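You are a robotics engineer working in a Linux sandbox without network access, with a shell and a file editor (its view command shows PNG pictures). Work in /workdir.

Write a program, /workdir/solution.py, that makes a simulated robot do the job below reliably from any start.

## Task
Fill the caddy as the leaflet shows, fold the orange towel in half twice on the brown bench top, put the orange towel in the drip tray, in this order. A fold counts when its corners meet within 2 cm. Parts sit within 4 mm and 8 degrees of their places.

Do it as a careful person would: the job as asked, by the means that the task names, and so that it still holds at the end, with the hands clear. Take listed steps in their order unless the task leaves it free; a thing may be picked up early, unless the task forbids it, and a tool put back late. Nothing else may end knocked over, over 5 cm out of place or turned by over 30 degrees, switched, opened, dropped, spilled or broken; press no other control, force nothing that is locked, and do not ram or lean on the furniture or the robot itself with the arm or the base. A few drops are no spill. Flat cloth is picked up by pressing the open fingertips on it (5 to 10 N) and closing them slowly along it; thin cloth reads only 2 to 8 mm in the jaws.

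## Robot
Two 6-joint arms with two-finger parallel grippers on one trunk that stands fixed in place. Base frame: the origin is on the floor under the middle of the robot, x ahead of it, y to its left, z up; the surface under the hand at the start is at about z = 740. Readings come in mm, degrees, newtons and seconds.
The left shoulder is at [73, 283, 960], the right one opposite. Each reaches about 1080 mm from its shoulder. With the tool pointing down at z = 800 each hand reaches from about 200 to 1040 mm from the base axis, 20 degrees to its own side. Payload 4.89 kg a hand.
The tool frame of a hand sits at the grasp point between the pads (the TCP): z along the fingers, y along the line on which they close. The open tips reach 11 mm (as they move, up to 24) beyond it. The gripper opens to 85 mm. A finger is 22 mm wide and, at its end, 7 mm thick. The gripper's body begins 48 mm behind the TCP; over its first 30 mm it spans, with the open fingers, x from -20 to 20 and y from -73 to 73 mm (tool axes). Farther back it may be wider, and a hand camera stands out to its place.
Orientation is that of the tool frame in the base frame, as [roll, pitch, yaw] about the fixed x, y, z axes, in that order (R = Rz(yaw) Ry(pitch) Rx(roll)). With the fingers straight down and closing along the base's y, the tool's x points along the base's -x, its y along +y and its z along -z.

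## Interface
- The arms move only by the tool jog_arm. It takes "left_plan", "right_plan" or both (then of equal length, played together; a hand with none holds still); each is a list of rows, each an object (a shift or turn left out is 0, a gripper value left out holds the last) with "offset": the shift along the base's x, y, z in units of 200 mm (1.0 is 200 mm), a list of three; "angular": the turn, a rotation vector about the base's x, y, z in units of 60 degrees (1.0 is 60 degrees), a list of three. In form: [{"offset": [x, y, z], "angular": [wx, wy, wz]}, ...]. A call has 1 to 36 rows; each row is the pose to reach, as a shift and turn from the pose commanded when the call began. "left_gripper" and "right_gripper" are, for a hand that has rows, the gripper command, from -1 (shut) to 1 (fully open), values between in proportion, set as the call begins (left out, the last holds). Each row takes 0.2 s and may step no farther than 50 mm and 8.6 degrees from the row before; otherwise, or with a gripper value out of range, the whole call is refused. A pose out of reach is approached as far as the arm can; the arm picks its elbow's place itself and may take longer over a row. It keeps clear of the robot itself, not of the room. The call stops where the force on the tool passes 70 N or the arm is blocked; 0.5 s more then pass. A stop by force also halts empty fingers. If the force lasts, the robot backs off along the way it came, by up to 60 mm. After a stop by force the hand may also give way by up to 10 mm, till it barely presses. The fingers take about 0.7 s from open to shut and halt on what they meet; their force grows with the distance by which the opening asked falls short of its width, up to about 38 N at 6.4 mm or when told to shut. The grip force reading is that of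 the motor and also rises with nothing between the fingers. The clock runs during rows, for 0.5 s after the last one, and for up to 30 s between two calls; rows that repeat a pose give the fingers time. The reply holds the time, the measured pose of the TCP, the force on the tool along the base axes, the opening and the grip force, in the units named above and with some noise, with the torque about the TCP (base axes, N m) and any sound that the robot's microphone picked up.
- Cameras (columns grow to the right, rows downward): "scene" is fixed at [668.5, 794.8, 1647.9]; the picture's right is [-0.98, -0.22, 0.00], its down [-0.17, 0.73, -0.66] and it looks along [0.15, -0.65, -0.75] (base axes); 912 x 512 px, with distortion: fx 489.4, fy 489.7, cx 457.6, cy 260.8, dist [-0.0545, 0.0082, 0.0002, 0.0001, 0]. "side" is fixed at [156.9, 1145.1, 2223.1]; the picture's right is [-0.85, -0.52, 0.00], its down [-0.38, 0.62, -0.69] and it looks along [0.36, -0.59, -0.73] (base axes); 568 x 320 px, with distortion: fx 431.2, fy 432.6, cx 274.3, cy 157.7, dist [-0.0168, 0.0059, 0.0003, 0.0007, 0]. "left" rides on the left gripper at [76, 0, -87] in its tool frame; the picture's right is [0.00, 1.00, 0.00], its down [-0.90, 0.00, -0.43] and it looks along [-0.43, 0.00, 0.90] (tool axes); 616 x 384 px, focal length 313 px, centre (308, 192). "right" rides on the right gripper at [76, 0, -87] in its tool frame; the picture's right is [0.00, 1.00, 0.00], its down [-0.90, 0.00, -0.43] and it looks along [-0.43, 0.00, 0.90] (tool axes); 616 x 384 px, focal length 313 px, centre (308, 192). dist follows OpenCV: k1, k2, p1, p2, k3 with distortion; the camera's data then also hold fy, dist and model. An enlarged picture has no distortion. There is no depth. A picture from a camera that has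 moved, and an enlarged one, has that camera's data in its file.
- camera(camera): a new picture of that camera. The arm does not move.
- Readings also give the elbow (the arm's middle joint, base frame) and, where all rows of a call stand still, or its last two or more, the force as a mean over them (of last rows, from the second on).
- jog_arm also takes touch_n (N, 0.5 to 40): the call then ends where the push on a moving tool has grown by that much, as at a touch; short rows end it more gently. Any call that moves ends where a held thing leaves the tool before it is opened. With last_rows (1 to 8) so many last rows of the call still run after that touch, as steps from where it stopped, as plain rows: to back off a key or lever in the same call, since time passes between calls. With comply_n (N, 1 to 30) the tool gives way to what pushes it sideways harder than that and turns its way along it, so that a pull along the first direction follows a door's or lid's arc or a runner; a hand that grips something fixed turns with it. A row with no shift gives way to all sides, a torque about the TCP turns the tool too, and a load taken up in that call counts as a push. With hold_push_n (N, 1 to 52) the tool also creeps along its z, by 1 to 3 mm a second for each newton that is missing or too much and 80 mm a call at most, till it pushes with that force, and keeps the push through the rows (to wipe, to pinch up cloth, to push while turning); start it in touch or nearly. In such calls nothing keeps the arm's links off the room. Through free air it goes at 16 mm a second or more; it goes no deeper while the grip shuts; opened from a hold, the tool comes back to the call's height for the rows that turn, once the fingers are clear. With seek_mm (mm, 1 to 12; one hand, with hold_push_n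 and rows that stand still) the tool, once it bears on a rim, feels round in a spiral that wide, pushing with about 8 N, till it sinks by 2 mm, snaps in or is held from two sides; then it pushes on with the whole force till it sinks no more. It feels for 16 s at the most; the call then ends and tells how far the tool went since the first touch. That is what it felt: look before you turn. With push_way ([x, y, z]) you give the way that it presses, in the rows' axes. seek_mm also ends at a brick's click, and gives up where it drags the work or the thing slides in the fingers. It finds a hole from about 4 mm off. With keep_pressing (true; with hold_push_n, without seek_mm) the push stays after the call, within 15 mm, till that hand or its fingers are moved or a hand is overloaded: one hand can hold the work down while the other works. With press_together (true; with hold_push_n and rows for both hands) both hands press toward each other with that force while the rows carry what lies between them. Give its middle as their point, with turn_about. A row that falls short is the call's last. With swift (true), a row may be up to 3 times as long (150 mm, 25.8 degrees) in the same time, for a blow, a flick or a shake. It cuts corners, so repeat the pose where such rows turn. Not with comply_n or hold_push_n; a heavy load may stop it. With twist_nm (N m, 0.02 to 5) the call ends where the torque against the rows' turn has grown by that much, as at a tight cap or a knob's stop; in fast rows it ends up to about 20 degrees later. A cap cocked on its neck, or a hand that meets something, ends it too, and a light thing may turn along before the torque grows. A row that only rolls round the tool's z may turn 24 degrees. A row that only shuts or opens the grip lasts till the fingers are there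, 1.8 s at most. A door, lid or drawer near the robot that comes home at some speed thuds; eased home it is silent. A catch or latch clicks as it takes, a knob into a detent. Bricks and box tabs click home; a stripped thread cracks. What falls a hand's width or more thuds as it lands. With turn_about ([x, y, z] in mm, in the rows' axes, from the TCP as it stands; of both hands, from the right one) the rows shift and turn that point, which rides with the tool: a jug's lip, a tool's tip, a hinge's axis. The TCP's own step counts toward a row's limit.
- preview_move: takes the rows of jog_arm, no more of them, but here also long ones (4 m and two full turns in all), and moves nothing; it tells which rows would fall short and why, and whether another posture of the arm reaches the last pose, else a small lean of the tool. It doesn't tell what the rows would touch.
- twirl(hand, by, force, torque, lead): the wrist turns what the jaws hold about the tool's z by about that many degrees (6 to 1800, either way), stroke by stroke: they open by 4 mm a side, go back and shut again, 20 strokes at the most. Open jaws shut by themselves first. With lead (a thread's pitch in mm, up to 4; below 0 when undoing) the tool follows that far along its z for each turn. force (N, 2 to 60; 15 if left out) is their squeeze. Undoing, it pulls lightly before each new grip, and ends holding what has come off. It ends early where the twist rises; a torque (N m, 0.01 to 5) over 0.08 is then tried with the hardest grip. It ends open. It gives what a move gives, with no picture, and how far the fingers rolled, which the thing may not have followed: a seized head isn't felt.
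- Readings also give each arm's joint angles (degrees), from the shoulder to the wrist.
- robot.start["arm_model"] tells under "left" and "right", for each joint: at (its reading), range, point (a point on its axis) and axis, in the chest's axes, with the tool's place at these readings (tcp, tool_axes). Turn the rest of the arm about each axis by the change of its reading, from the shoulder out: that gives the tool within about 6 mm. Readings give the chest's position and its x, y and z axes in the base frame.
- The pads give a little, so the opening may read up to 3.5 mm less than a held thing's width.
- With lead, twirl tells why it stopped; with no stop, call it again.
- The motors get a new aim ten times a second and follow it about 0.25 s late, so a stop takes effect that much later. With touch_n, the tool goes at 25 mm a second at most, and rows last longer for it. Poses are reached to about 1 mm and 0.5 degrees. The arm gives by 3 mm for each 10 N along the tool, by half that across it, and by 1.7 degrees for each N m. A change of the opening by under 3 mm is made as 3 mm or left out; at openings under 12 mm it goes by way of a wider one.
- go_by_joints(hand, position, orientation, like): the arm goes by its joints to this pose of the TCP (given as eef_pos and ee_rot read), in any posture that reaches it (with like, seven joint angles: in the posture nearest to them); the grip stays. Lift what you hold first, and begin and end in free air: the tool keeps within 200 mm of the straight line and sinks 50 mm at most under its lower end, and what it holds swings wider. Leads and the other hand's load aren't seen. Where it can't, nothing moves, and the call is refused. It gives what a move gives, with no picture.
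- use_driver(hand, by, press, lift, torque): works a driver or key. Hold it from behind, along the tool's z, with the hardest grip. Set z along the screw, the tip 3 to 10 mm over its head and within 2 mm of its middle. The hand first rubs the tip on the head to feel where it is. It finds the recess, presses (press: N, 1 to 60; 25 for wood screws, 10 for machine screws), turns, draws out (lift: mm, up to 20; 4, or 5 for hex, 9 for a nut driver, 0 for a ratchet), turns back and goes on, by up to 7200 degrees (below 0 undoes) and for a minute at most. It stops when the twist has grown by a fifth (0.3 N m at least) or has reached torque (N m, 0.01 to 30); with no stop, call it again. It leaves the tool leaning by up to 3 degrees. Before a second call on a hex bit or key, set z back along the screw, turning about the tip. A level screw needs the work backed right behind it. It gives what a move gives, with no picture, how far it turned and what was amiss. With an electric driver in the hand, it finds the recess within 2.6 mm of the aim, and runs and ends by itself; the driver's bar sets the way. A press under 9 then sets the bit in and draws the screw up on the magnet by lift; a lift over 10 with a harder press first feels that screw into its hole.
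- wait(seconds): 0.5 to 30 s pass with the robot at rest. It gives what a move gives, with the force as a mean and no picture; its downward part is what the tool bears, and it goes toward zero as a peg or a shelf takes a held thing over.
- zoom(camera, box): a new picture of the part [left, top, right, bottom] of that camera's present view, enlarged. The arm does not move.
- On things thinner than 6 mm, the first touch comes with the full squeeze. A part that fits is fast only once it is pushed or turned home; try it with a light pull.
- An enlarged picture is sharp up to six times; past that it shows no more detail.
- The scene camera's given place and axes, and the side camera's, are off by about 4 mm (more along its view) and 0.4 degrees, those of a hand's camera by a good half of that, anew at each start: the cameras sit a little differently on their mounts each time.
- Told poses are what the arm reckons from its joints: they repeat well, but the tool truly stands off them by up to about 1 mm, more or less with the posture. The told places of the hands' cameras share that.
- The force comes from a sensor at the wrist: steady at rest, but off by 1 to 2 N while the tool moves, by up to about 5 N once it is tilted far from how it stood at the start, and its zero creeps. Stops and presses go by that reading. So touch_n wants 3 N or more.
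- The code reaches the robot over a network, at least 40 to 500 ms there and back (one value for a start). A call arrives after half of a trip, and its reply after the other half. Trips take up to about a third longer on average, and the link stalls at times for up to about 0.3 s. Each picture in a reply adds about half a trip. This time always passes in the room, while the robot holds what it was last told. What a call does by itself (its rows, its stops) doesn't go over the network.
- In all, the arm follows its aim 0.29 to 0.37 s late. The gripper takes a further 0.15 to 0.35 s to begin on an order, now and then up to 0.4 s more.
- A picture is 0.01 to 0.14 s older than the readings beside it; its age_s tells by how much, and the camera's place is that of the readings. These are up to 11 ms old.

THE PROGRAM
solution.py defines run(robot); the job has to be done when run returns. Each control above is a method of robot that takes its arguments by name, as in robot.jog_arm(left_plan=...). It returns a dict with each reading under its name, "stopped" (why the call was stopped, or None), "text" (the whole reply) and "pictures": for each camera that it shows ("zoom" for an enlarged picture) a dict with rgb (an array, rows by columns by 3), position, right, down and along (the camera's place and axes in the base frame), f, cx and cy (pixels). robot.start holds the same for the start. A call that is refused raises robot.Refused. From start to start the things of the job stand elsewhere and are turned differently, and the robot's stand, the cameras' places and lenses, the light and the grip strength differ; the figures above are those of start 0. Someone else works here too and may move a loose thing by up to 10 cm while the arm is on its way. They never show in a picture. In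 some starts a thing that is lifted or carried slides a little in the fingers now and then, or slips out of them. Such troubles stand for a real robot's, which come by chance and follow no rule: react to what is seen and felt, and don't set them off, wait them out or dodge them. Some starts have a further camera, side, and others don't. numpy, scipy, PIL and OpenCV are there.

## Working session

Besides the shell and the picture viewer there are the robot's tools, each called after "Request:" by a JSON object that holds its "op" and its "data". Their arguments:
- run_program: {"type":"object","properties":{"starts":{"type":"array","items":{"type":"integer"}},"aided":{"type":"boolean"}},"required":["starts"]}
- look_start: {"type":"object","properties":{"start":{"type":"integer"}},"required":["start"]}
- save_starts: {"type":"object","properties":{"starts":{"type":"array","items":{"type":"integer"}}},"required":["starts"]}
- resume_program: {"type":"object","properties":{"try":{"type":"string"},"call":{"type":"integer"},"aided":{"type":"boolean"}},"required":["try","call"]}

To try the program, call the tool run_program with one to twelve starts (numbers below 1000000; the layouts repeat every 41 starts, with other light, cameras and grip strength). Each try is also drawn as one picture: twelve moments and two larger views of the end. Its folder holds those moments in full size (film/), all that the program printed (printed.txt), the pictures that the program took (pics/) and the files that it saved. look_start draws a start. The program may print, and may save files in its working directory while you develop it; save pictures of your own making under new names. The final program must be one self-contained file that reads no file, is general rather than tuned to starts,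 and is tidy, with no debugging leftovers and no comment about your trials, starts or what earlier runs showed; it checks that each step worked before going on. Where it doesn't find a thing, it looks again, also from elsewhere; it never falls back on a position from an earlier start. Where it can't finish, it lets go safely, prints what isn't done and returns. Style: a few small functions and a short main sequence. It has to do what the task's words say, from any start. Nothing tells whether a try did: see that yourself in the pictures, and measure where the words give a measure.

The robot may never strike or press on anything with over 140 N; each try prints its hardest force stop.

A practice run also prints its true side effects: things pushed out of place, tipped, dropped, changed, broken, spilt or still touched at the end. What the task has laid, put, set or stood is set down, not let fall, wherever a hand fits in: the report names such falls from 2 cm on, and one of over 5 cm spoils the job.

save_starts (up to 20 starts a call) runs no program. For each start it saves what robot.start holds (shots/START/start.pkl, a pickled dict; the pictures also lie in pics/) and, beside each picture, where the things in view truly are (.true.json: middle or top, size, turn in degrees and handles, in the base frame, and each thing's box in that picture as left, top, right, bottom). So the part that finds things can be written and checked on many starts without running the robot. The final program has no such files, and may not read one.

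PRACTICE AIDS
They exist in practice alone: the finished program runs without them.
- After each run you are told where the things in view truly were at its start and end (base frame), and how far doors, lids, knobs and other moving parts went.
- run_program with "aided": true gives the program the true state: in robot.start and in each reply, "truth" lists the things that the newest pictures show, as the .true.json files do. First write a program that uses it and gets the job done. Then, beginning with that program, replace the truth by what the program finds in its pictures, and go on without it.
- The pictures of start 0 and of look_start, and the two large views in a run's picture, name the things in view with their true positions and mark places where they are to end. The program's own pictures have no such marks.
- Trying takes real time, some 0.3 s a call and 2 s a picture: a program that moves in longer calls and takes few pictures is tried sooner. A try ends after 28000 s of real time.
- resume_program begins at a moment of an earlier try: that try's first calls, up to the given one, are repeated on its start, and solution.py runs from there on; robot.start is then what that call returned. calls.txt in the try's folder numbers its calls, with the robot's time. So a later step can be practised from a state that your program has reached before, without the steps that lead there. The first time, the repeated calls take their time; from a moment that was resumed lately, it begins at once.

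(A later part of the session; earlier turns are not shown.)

```bash
cd /workdir && ls && wc -l src/*.py && cat dev/par.py && cat dev/b.sh dev/q.sh && cat src/d_towel.py
```

```text
dev
jobs
pics
runs
shots
solution.py
src
start0
v
  191 src/a_core.py
  160 src/b_things.py
  271 src/c_caddy.py
  306 src/d_towel.py
   18 src/e_main.py
    3 src/m_caddy.py
   11 src/z_debug.py
  960 total
class P:
    skew=0.7; popen=38; pmax=7.8; short=7; dy=-4; aside2=-15; cstep=35
    rise=((10,60,52),(95,160,35),(155,235,25)); lay=((125,235,30),(125,185,30),(65,160,32),(5,110,42),(-30,65,55),(-45,34,60))
def claim():
    import os
    for f in sorted(os.listdir('/workdir/jobs')):
        try:
            t=open('/workdir/jobs/'+f).read(); os.remove('/workdir/jobs/'+f)
        except OSError: continue
        d={}; exec(t,{},d)
        for k,v in d.items(): setattr(P,k,v)
        LOG('JOB',t.strip()); return
#!/bin/bash
cd /workdir; cat src/a_core.py src/b_things.py src/c_caddy.py src/d_towel.py src/e_main.py dev/hook.py dev/par.py ${1:-dev/x1.py} > solution.py; python3 -c "import ast;ast.parse(open('solution.py').read())"
#!/bin/bash
rm -f /workdir/jobs/*; i=10; for j in "$@"; do echo "$j" > /workdir/jobs/$i; i=$((i+1)); done


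# ---------------------------------------------------------------- seeing the towel and the tray

# sides: the short and the long one. top: the level of the upper face.
Shape = namedtuple("Shape", "sides top")
FLAT, STRIP, STACK = Shape((300, 422), BENCH + 5), Shape((154, 426), BENCH + 11), Shape((157, 206), BENCH + 23)
TRAY = Shape((230, 290), BENCH + 25)
TRAY_FLOOR = BENCH + 4

# corners: near right, far right, far left, near left. size: along and across the yaw. fill: share of its box.
Patch = namedtuple("Patch", "corners place size fill")


def orange(hues):
    return (hues[..., 0] > 0.38) & (hues[..., 1] < -0.25)


def green(hues):
    return hues[..., 0] < -0.15


def patch(eye, colour, middle, z, half=(330, 380), bridge=23):
    """The largest patch of a colour on the level z within an area, or None."""
    view, grid = eye.plan((*middle, 0), half, z)
    mask = colour(tones(cv2.GaussianBlur(view, (0, 0), 1))).astype("u1")
    mask = cv2.morphologyEx(mask, cv2.MORPH_CLOSE, np.ones((bridge, bridge)))
    contours = cv2.findContours(mask, cv2.RETR_EXTERNAL, cv2.CHAIN_APPROX_NONE)[0]
    contour = max(contours, key=cv2.contourArea, default=None)
    if contour is None or cv2.contourArea(contour) < 6000:
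        return None
    rim = grid[contour[:, 0, 1], contour[:, 0, 0]]
    centre, _, yaw = cv2.minAreaRect(rim.astype("f4"))
    place = np.array([*centre, wrap(yaw, 90)])
    own = local(place, rim)
    size = np.ptp(own, axis=0)
    corners = []
    for side in np.array([[-1, -1], [1, -1], [1, 1], [-1, 1]]):
        near = np.linalg.norm(own - own[(own @ side).argmax()], axis=1) < 30
        corners.append(side * np.percentile(own[near] * side, 75, axis=0))
    return Patch(placed(place, corners), place, size, cv2.contourArea(contour) / size.prod())


def matches(seen, shape, tolerance=18):
    return seen is not None and seen.fill > 0.8 and np.abs(np.sort(seen.size) - shape.sides).max() < tolerance


def lookout(arms, middle):
    """A picture of the bench around a point, from the left hand standing beside it."""
    return arms.look(LEFT, tips_at([middle[0], middle[1] + 200, BENCH + 340], -90, 10), [68, 0, 548, 384], grip=85)


def front_edge(arms):
    """The x of the bench's front edge."""
    view, grid = lookout(arms, (780, 0)).plan((600, 0, 0), (90, 150), BENCH)
    blueness = cv2.GaussianBlur(np.median(tones(view)[..., 1], axis=1), (1, 5), 0).ravel()
    return grid[np.gradient(blueness).argmin(), 0, 0]


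def find_towel(arms):
    """The shape and the patch of the towel on the bench; corners that do not meet spoil its outline."""
    for middle in (780, 0), (780, -130), (700, 100), (820, -60):
        eye = lookout(arms, middle)
        for shape in FLAT, STRIP, STACK:
            towel = patch(eye, orange, middle, shape.top)
            if matches(towel, shape, 40 if shape is FLAT else 18):
                return shape, towel
    raise Trouble("the towel is not seen to lie on the bench flat or neatly folded")


def find_end(arms, shape, expected, depth=330):
    """The place of the middle of the towel's end that points at the robot."""
    for shift in (0, 0), (60, -80):
        towel = patch(lookout(arms, np.add(expected[:2], shift)), orange, expected[:2], shape.top, (depth, 250))
        if towel is not None:
            along = local(towel.place, towel.corners[[0, 3]])[:, 0].mean()
            return np.array([*placed(towel.place, (along, 0)), towel.place[2]])
    raise Slip("the towel's end is not where it should be")


def find_tray(arms):
    """The tray's place and the patch of the towel in or beside it, if any."""
    middles = [(810, -400), (810, -550), (700, -300), (950, -300)]
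    for _ in range(6):
        middle = middles.pop(0)
        eye = arms.look(RIGHT, overlook(middle, 380), grip=85)
        tray = patch(eye, green, middle, TRAY.top)
        if matches(tray, TRAY, 10):
            return tray.place, patch(eye, orange, tray.place[:2], STACK.top, (200, 180))
        if tray is not None:
            middles.insert(0, tray.place[:2] - (20, 0))
        if not middles:
            break
    raise Trouble("the drip tray was not found")


def follow_tray(arms, place):
    """The tray's place anew if the left hand sees that it has been moved."""
    tray = patch(lookout(arms, (780, -30)), green, place[:2], (BENCH + TRAY.top) / 2, bridge=61)
    return tray.place if matches(tray, TRAY, 50) and np.hypot(*(tray.place - place)[:2]) > 15 else place


# ---------------------------------------------------------------- handling cloth

RIGHT_AT_REST = tips_at((560, -420, 980), -20, 10)
WORK_LINE = -60


def press(arms, poses, opening, force):
    """Set open fingertips on the cloth at {hand: pose} and push down."""
    arms.move({hand: shifted(pose, UP * 50) for hand, pose in poses.items()}, grip=opening)
    arms.move({hand: shifted(pose, UP * 4) for hand, pose in poses.items()}, rest=1)
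    arms.stay(poses, 8, hold_push_n=force)


def withdraw(arms, hands, shift):
    arms.move({hand: shifted(arms.pose(hand), shift) for hand in hands}, step=15)


def slide(arms, shape, spots, way):
    """Push the towel along a way of places under open fingertips, set on it at {hand: distance along its yaw}."""
    def hands(place, z):
        return {hand: tips_at([*placed(place, (along, 0)), z], place[2], opening=85) for hand, along in spots.items()}

    arms.move(hands(way[0], BENCH + 130))
    press(arms, hands(way[0], shape.top), 85, 5)
    level = np.mean([arms.pose(hand)[0][2] for hand in spots]) - tip_reach(85)
    arms.move(*[hands(place, level) for place in way[1:]], hold_push_n=5)
    withdraw(arms, spots, UP * 70)
    arms.go(RIGHT, RIGHT_AT_REST)


def both_hands(place, z, span, lean=0, opening=0):
    """Poses of the hands a span apart across a place, closing along its yaw."""
    return {hand: tips_at([*placed(place, (0, side * span / 2)), z], place[2], lean, -90 * side, opening)
            for hand, side in ((LEFT, 1), (RIGHT, -1))}


def holding(x, y, height, lean, heading=0):
    """The right hand's pose with one finger under the cloth and the other on it."""
    return {RIGHT: tips_at([x, y, BENCH + height], heading, lean, -90)}


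def carry(arms, *stations, **options):
    if not arms.move(*stations, **options):
        raise Slip("the towel slipped or caught on something")


def take_end(arms, shape, edge, aside):
    """Slide the towel's near end out over the bench's edge and grip it by its faces.

    Returns the fingertips' x and y, and how far onto the cloth they reach."""
    goal = np.array([edge - 23, WORK_LINE, 0])
    for tries_left in 3, 2, 1, 0:
        end = find_end(arms, shape, goal)
        if (np.abs(end - goal) < (4, 25, 4)).all():
            break
        if not tries_left:
            raise Trouble("the towel could not be slid to the bench's edge")
        slide(arms, shape, {RIGHT: 85}, np.linspace(end, goal, 2 + int(np.linalg.norm(goal - end) / 8)))
    x, y, thickness = edge - 1.5, end[1] + aside, shape.top - BENCH
    height, opening = thickness / 2 + 1.5, thickness + 47
    approach = holding(x - 60, y, height + 110, 35), holding(x - 55, y, height, 73)
    arms.move(*approach, grip=opening)
    arms.move(holding(x, y, height, 73), step=10, rest=1)
    arms.stay([RIGHT], grip=0)
    if not 0.33 < arms.opening(RIGHT) / thickness < 0.65:
        arms.stay([RIGHT], 3, grip=opening)
        arms.move(*approach[::-1], step=15)
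        raise Slip("the fingers did not get all layers of the towel")
    return x, y, x - end[0]


def let_go(arms):
    """Set down on the bench whatever a hand still holds, and bring the hands clear."""
    over, down = {}, {}
    for hand in arms.shut:
        position, rotation = arms.pose(hand)
        upright = Rotation.align_vectors([-UP], [rotation.apply(UP)])[0] * rotation
        x, y = np.clip(position[0], 720, 880), position[1]
        over[hand] = np.array([x, y, max(position[2], BENCH + 80)]), upright
        down[hand] = np.array([x, y, BENCH + 35]), upright
    if over:
        arms.move(over, step=25)
        arms.move(down, touch_n=4)
        arms.stay(down, 3, grip=70)
        withdraw(arms, down, UP * 120)
    arms.go(RIGHT, RIGHT_AT_REST)


# ---------------------------------------------------------------- folding the towel and putting it away

def smooth(arms, towel):
    """Draw the near corners toward the robot, each by as much as its end of the towel is rucked up."""
    widths = np.linalg.norm(towel.corners[[1, 2]] - towel.corners[[0, 3]], axis=1)
    back, poses, pulls = about("z", towel.place[2]).apply([-1, 0, 0]), {}, {}
    for hand, corner, width, side in zip((RIGHT, LEFT), towel.corners[[0, 3]], widths, (-1, 1)):
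        spot = placed((*corner, towel.place[2]), (25, -25 * side))
        poses[hand] = tips_at([*spot, FLAT.top], towel.place[2], 0, -90 * side, 10)
        pulls[hand] = back * (FLAT.sides[0] - width + 11)
    arms.move({hand: shifted(pose, UP * 140) for hand, pose in poses.items()})
    press(arms, poses, 10, 4)
    arms.move({hand: shifted(arms.pose(hand), pull) for hand, pull in pulls.items()}, step=5, hold_push_n=4)
    withdraw(arms, poses, UP * 60)
    arms.go(RIGHT, RIGHT_AT_REST)


def first_fold(arms, edge):
    """Lift the towel by the middles of its ends and lay it down doubled, drawing it over the bench's edge."""
    corners = find_towel(arms)[1].corners
    if np.linalg.norm(corners[[1, 2]] - corners[[0, 3]], axis=1).min() < FLAT.sides[0] - 12:
        raise Slip("the towel is still rucked up")
    right, left = corners[:2].mean(0), corners[2:].mean(0)
    place = np.array([*(left + right) / 2, np.degrees(np.arctan2(right[0] - left[0], left[1] - right[1])) - P.skew])
    span, hands = np.linalg.norm(left - right) - 32, (LEFT, RIGHT)
    arms.move(both_hands(place, BENCH + 140, span))
    press(arms, both_hands(place, FLAT.top, span, opening=P.popen), P.popen, 7)
    arms.stay(hands, 4, grip=0, hold_push_n=7)
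    if not all(3 < arms.opening(hand) < P.pmax for hand in hands):
        arms.stay(hands, 3, grip=P.popen)
        withdraw(arms, hands, UP * 60)
        raise Slip("the fingers did not get a clean pinch of the towel")
    way = [both_hands((edge + ahead, -10, 0), BENCH + height, span, lean)
           for ahead, height, lean in ((-68, 150, -30), (-68, 105, -30), (35, 85, -30), (145, 12, -35))]
    carry(arms, both_hands(place, BENCH + 150, span), *way[:2], step=22, rest=2)
    carry(arms, *way[2:], step=22)
    arms.stay(hands, 3, grip=20)
    withdraw(arms, hands, [25, 0, 60])


def turn_strip(arms, strip, edge):
    """Turn the doubled towel under both hands, till one end points at the robot and the open side lies to the right."""
    start, goal = strip.place - (0, 0, 90), np.array([edge - 27 + strip.size[1] / 2, WORK_LINE, 0])
    way = [start + (goal - start) * (min(1.5 * share, 1), share ** 3, share) for share in np.linspace(0, 1, 25)]
    slide(arms, STRIP, {LEFT: -115, RIGHT: 105}, way)


def second_fold(arms, edge):
    """Hang the doubled towel up by one end, trail it out on the bench and bring that end back over the other."""
    x, y, depth = take_end(arms, STRIP, edge, -5)
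    free = STRIP.sides[1] - depth
    rise = (0, 60, 50), (-25, 210, 20), (-45, free + 3, 0)
    trail = (-45, free - 67, 0), (15, free - 77, 0), (155, free - 127, 0), (free - 81, 185, 8)
    for way, rest in (rise, 4), (trail, 2):
        carry(arms, *[holding(x + ahead, y, height, lean) for ahead, height, lean in way], step=25, rest=rest)
    lower = find_end(arms, STRIP, (edge - 23, WORK_LINE), 193)
    x, y = lower[:2] + (depth - P.short, P.dy - 5)
    back = (160, 175, 15), (68, 115, 40), (12, 55, 58), (0, 27, 72)
    carry(arms, *[holding(x + ahead, y, height, lean) for ahead, height, lean in back], step=25, rest=1)
    arms.stay([RIGHT], 3, grip=18)
    withdraw(arms, [RIGHT], [-depth - 30, 0, 8])
    arms.move(holding(x - 70, y, 150, 35))


def fold_towel(arms, edge):
    """Fold the towel twice, going by the shape that each step is seen to leave."""
    for _ in range(8):
        shape, towel = find_towel(arms)
        if shape is STACK:
            return
        with suppress(Slip):
            if shape is FLAT:
                smooth(arms, towel)
                first_fold(arms, edge)
            elif towel.size[0] < towel.size[1]:
                turn_strip(arms, towel, edge)
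            else:
                second_fold(arms, edge)
        let_go(arms)
    raise Trouble("the towel did not come to lie folded twice")


def carry_to_tray(arms, tray, edge):
    """Lift the folded towel by its open end and lay it in the tray, its fold first."""
    def over_tray(along, height, least_lean):
        for lean in range(least_lean, 61, 3):
            station = holding(*placed(tray, (along, P.aside2)), TRAY_FLOOR - BENCH + height, lean, tray[2])
            if in_reach(RIGHT, station[RIGHT]):
                return station
        raise Trouble("the drip tray is out of reach")

    x, y, depth = take_end(arms, STACK, edge, P.aside2)
    rise = [holding(x + ahead, y, height, lean) for ahead, height, lean in P.rise]
    carry(arms, *rise, over_tray(*P.lay[0]), step=P.cstep)
    tray = follow_tray(arms, tray)
    lay = P.lay
    carry(arms, *[over_tray(*stop) for stop in lay], step=18, rest=1)
    arms.stay([RIGHT], 3, grip=28)
    withdraw(arms, [RIGHT], arms.pose(RIGHT)[1].apply(UP) * (-depth - 20))
    withdraw(arms, [RIGHT], UP * 100)


def put_in_tray(arms, edge):
    for _ in range(4):
        tray, towel = find_tray(arms)
        arms.go(RIGHT, RIGHT_AT_REST)
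        if towel is not None and (np.abs(local(tray, towel.corners)) < np.flip(TRAY.sides) / 2 + 5).all():
            if matches(towel, STACK):
                return
            raise Trouble("the towel lies in the drip tray, but is no longer neatly folded")
        if find_towel(arms)[0] is not STACK:
            fold_towel(arms, edge)
        with suppress(Slip):
            carry_to_tray(arms, tray, edge)
        let_go(arms)
    raise Trouble("the towel is not seen to lie in the drip tray")
```

```bash
cd /workdir && cat src/a_core.py src/e_main.py
```

```text
"""Fill the spares caddy, fold the orange towel twice and lay it in the drip tray.

Lengths are in mm and angles in degrees, in the base frame. A pose is (TCP position, rotation);
the place of a thing is (x, y, yaw).
"""
from collections import namedtuple
from contextlib import suppress
from itertools import product

import cv2
import numpy as np
from scipy.ndimage import maximum_filter1d
from scipy.optimize import least_squares
from scipy.spatial.transform import Rotation

BENCH = 740.0
LEFT, RIGHT = "left", "right"
UP = np.array([0.0, 0.0, 1.0])
WOOD = (140, 110, 75)


class Trouble(Exception):
    """A step did not work."""


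class Slip(Trouble):
    """A step did not work, but may be tried again."""


# ---------------------------------------------------------------- geometry

def about(axis, angle):
    return Rotation.from_euler(axis, angle, degrees=True)


def wrap(angle, period=360):
    return (angle + period / 2) % period - period / 2


def placed(place, points):
    """Points given in a thing's own axes, in the base frame."""
    cos, sin = np.cos(np.radians(place[2])), np.sin(np.radians(place[2]))
    return np.asarray(points, float) @ [[cos, sin], [-sin, cos]] + place[:2]


def local(place, points):
    """Points given in the base frame, in a thing's own axes."""
    return placed((0, 0, -place[2]), np.asarray(points, float) - place[:2])


def tip_reach(opening):
    """How far the fingertips stand beyond the TCP."""
    return np.interp(opening, [0, 12, 25, 40, 55, 70, 85], [23.9, 24.6, 24.2, 22.5, 20, 16.2, 11.1])


def tips_at(point, heading=0, lean=0, roll=0, opening=0):
    """The pose with the fingertips at a point, leaning from straight down toward a heading.

    With roll 0 the fingers close across the heading and the camera is behind them."""
    rotation = about("z", heading) * about("y", -lean) * about("z", roll) * about("y", 180)
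    return np.asarray(point, float) - rotation.apply(UP) * tip_reach(opening), rotation


def shifted(pose, shift):
    return pose[0] + shift, pose[1]


def between(start, end, share):
    """A pose part of the way along, with the fingertips on a straight line."""
    tips = [position + rotation.apply(UP) * tip_reach(0) for position, rotation in (start, end)]
    rotation = Rotation.from_rotvec((end[1] * start[1].inv()).as_rotvec() * share) * start[1]
    return tips[0] + (tips[1] - tips[0]) * share - rotation.apply(UP) * tip_reach(0), rotation


def in_reach(hand, pose):
    """Whether the arm gets to a pose with its elbow still a little bent."""
    fingers = pose[1].apply(UP)
    wrist = pose[0] - 242 * fingers - [60, 420 if hand == LEFT else -420, 960]
    out = wrist * [1, 1, 0] / np.hypot(*wrist[:2])
    link = np.cross(fingers, np.cross(UP, out))
    in_plane = out * np.sqrt(max(wrist[:2] @ wrist[:2] - 134 ** 2, 0)) + UP * wrist[2]
    return np.linalg.norm(in_plane - 100 * link / np.linalg.norm(link)) < 808


# ---------------------------------------------------------------- robot

def tones(rgb):
    """Two hues and a brightness; shade changes only the last."""
    log = np.log(np.asarray(rgb, "f4") + 24)
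    return np.stack([log[..., 0] - log[..., 1], log[..., 2] - log[..., 1], log.mean(-1) / 2], -1)


def white_balance(rgb):
    """The gains that give the bench its known colour, or None if little of it shows."""
    pixels = cv2.blur(rgb, (5, 5))[::4, ::4].reshape(-1, 3)
    hues, usual = tones(pixels)[:, :2], tones(WOOD)[:2]
    for tolerance in 0.19, 0.1, 0.07:
        wood = np.linalg.norm(hues - usual, axis=1) < tolerance
        if wood.mean() < 0.2:
            return None
        usual = np.median(hues[wood], axis=0)
    return WOOD / np.median(pixels[wood], axis=0)


class Eye:
    """A picture and its camera; the correction shifts and turns the camera in its own axes."""

    def __init__(self, picture, correction=np.zeros(6)):
        axes = np.array([picture["right"], picture["down"], picture["along"]])
        self.rgb = picture["rgb"]
        self.origin = picture["position"] + correction[:3] @ axes
        self.axes = Rotation.from_rotvec(correction[3:], degrees=True).as_matrix() @ axes
        self.focal, self.centre = picture["f"], np.array([picture["cx"], picture["cy"]])

    def pixel(self, xy, z):
        xy = np.asarray(xy, float)
        ray = (xy - self.origin[:2]) @ self.axes[:, :2].T + (z - self.origin[2]) * self.axes[:, 2]
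        return self.centre + self.focal * ray[..., :2] / np.maximum(ray[..., 2:], 1)

    def point(self, pixel, z):
        ray = (np.asarray(pixel) - self.centre) / self.focal @ self.axes[:2] + self.axes[2]
        return self.origin[:2] + ray[..., :2] * (z - self.origin[2]) / ray[..., 2:]

    def plan(self, place, half, z, cell=1.0):
        """The level z around a place as seen from straight above, and the xy of each cell."""
        steps = [np.arange(-h, h + cell / 2, cell) for h in half]
        grid = placed(place, np.stack(np.meshgrid(*steps, indexing="ij"), -1))
        return cv2.remap(self.rgb, self.pixel(grid, z).astype("f4"), None, cv2.INTER_LINEAR), grid


class Arms:
    """Moves both hands through poses and takes their pictures."""

    def __init__(self, robot):
        self.robot, self.reading, self.shut = robot, robot.start, set()
        self.correction = {LEFT: np.zeros(6), RIGHT: np.zeros(6)}
        self.gains = {LEFT: np.ones(3), RIGHT: np.ones(3)}

    def pose(self, hand):
        return np.array(self.reading[hand + "_eef_pos"]), about("xyz", self.reading[hand + "_ee_rot"])

    def opening(self, hand):
        return self.reading[hand + "_gripper_width"]

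    def play(self, rows, grip=None, **options):
        """Run rows of {hand: pose} in one call; True if it ran to its end."""
        for hand in rows[0]:
            position, rotation = self.pose(hand)
            options[hand + "_plan"] = [
                {"offset": list((row[hand][0] - position) / 200),
                 "angular": list((row[hand][1] * rotation.inv()).as_rotvec(degrees=True) / 60)} for row in rows]
            if grip is not None:
                options[hand + "_gripper"] = float(np.clip(grip / 42.5 - 1, -1, 1))
                (self.shut.discard if grip else self.shut.add)(hand)
        try:
            self.reading = self.robot.jog_arm(**options)
        except self.robot.Refused as refusal:
            raise Trouble(f"a move was refused: {refusal}") from refusal
        return not self.reading["stopped"] and "out of reach" not in self.reading["text"]

    def move(self, *stations, step=42, rest=0, **options):
        """Go through stations of {hand: pose}; True if nothing stopped the hands."""
        rows = [{hand: self.pose(hand) for hand in stations[0]}]
        for station in stations:
            start, count = rows[-1], 1
            for hand, (position, rotation) in station.items():
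                angle = np.degrees((rotation * start[hand][1].inv()).magnitude())
                count = max(count, np.linalg.norm(position - start[hand][0]) / step, angle / 7.5)
            shares = np.linspace(0, 1, int(np.ceil(count)) + 1)[1:]
            rows += [{hand: between(start[hand], station[hand], share) for hand in station} for share in shares]
        rows = rows[1:] + rows[-1:] * rest
        return all(self.play(rows[i:i + 36], **options) for i in range(0, len(rows), 36))

    def go(self, hand, *poses, **options):
        return self.move(*[{hand: pose} for pose in poses], **options)

    def stay(self, hands, rows=1, **options):
        return self.play([{hand: self.pose(hand) for hand in hands}] * rows, **options)

    def picture(self, hand, box=None):
        reply = self.robot.zoom(camera=hand, box=box) if box else self.robot.camera(camera=hand)
        picture = reply["pictures"]["zoom" if box else hand]
        gains = white_balance(np.ascontiguousarray(picture["rgb"]))
        if gains is not None:
            self.gains[hand] = gains
        return {**picture, "rgb": np.ascontiguousarray(picture["rgb"] * self.gains[hand], "f4")}

    def look(self, hand, pose, box=None, grip=None):
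        self.go(hand, pose, rest=1, grip=grip)
        return Eye(self.picture(hand, box), self.correction[hand])



def run(robot):
    arms = Arms(robot)
    step, undone = "filling the caddy", []
    try:
        undone += fill_caddy(arms)
        step = "folding the towel"
        let_go(arms)
        edge = front_edge(arms)
        fold_towel(arms, edge)
        step = "putting the towel in the drip tray"
        put_in_tray(arms, edge)
    except Trouble as trouble:
        undone.append(f"{step} and what follows ({trouble})")
        with suppress(Trouble):
            let_go(arms)
    print("Not done: " + "; ".join(undone) if undone else "The caddy is filled and the folded towel lies in the tray.")
```

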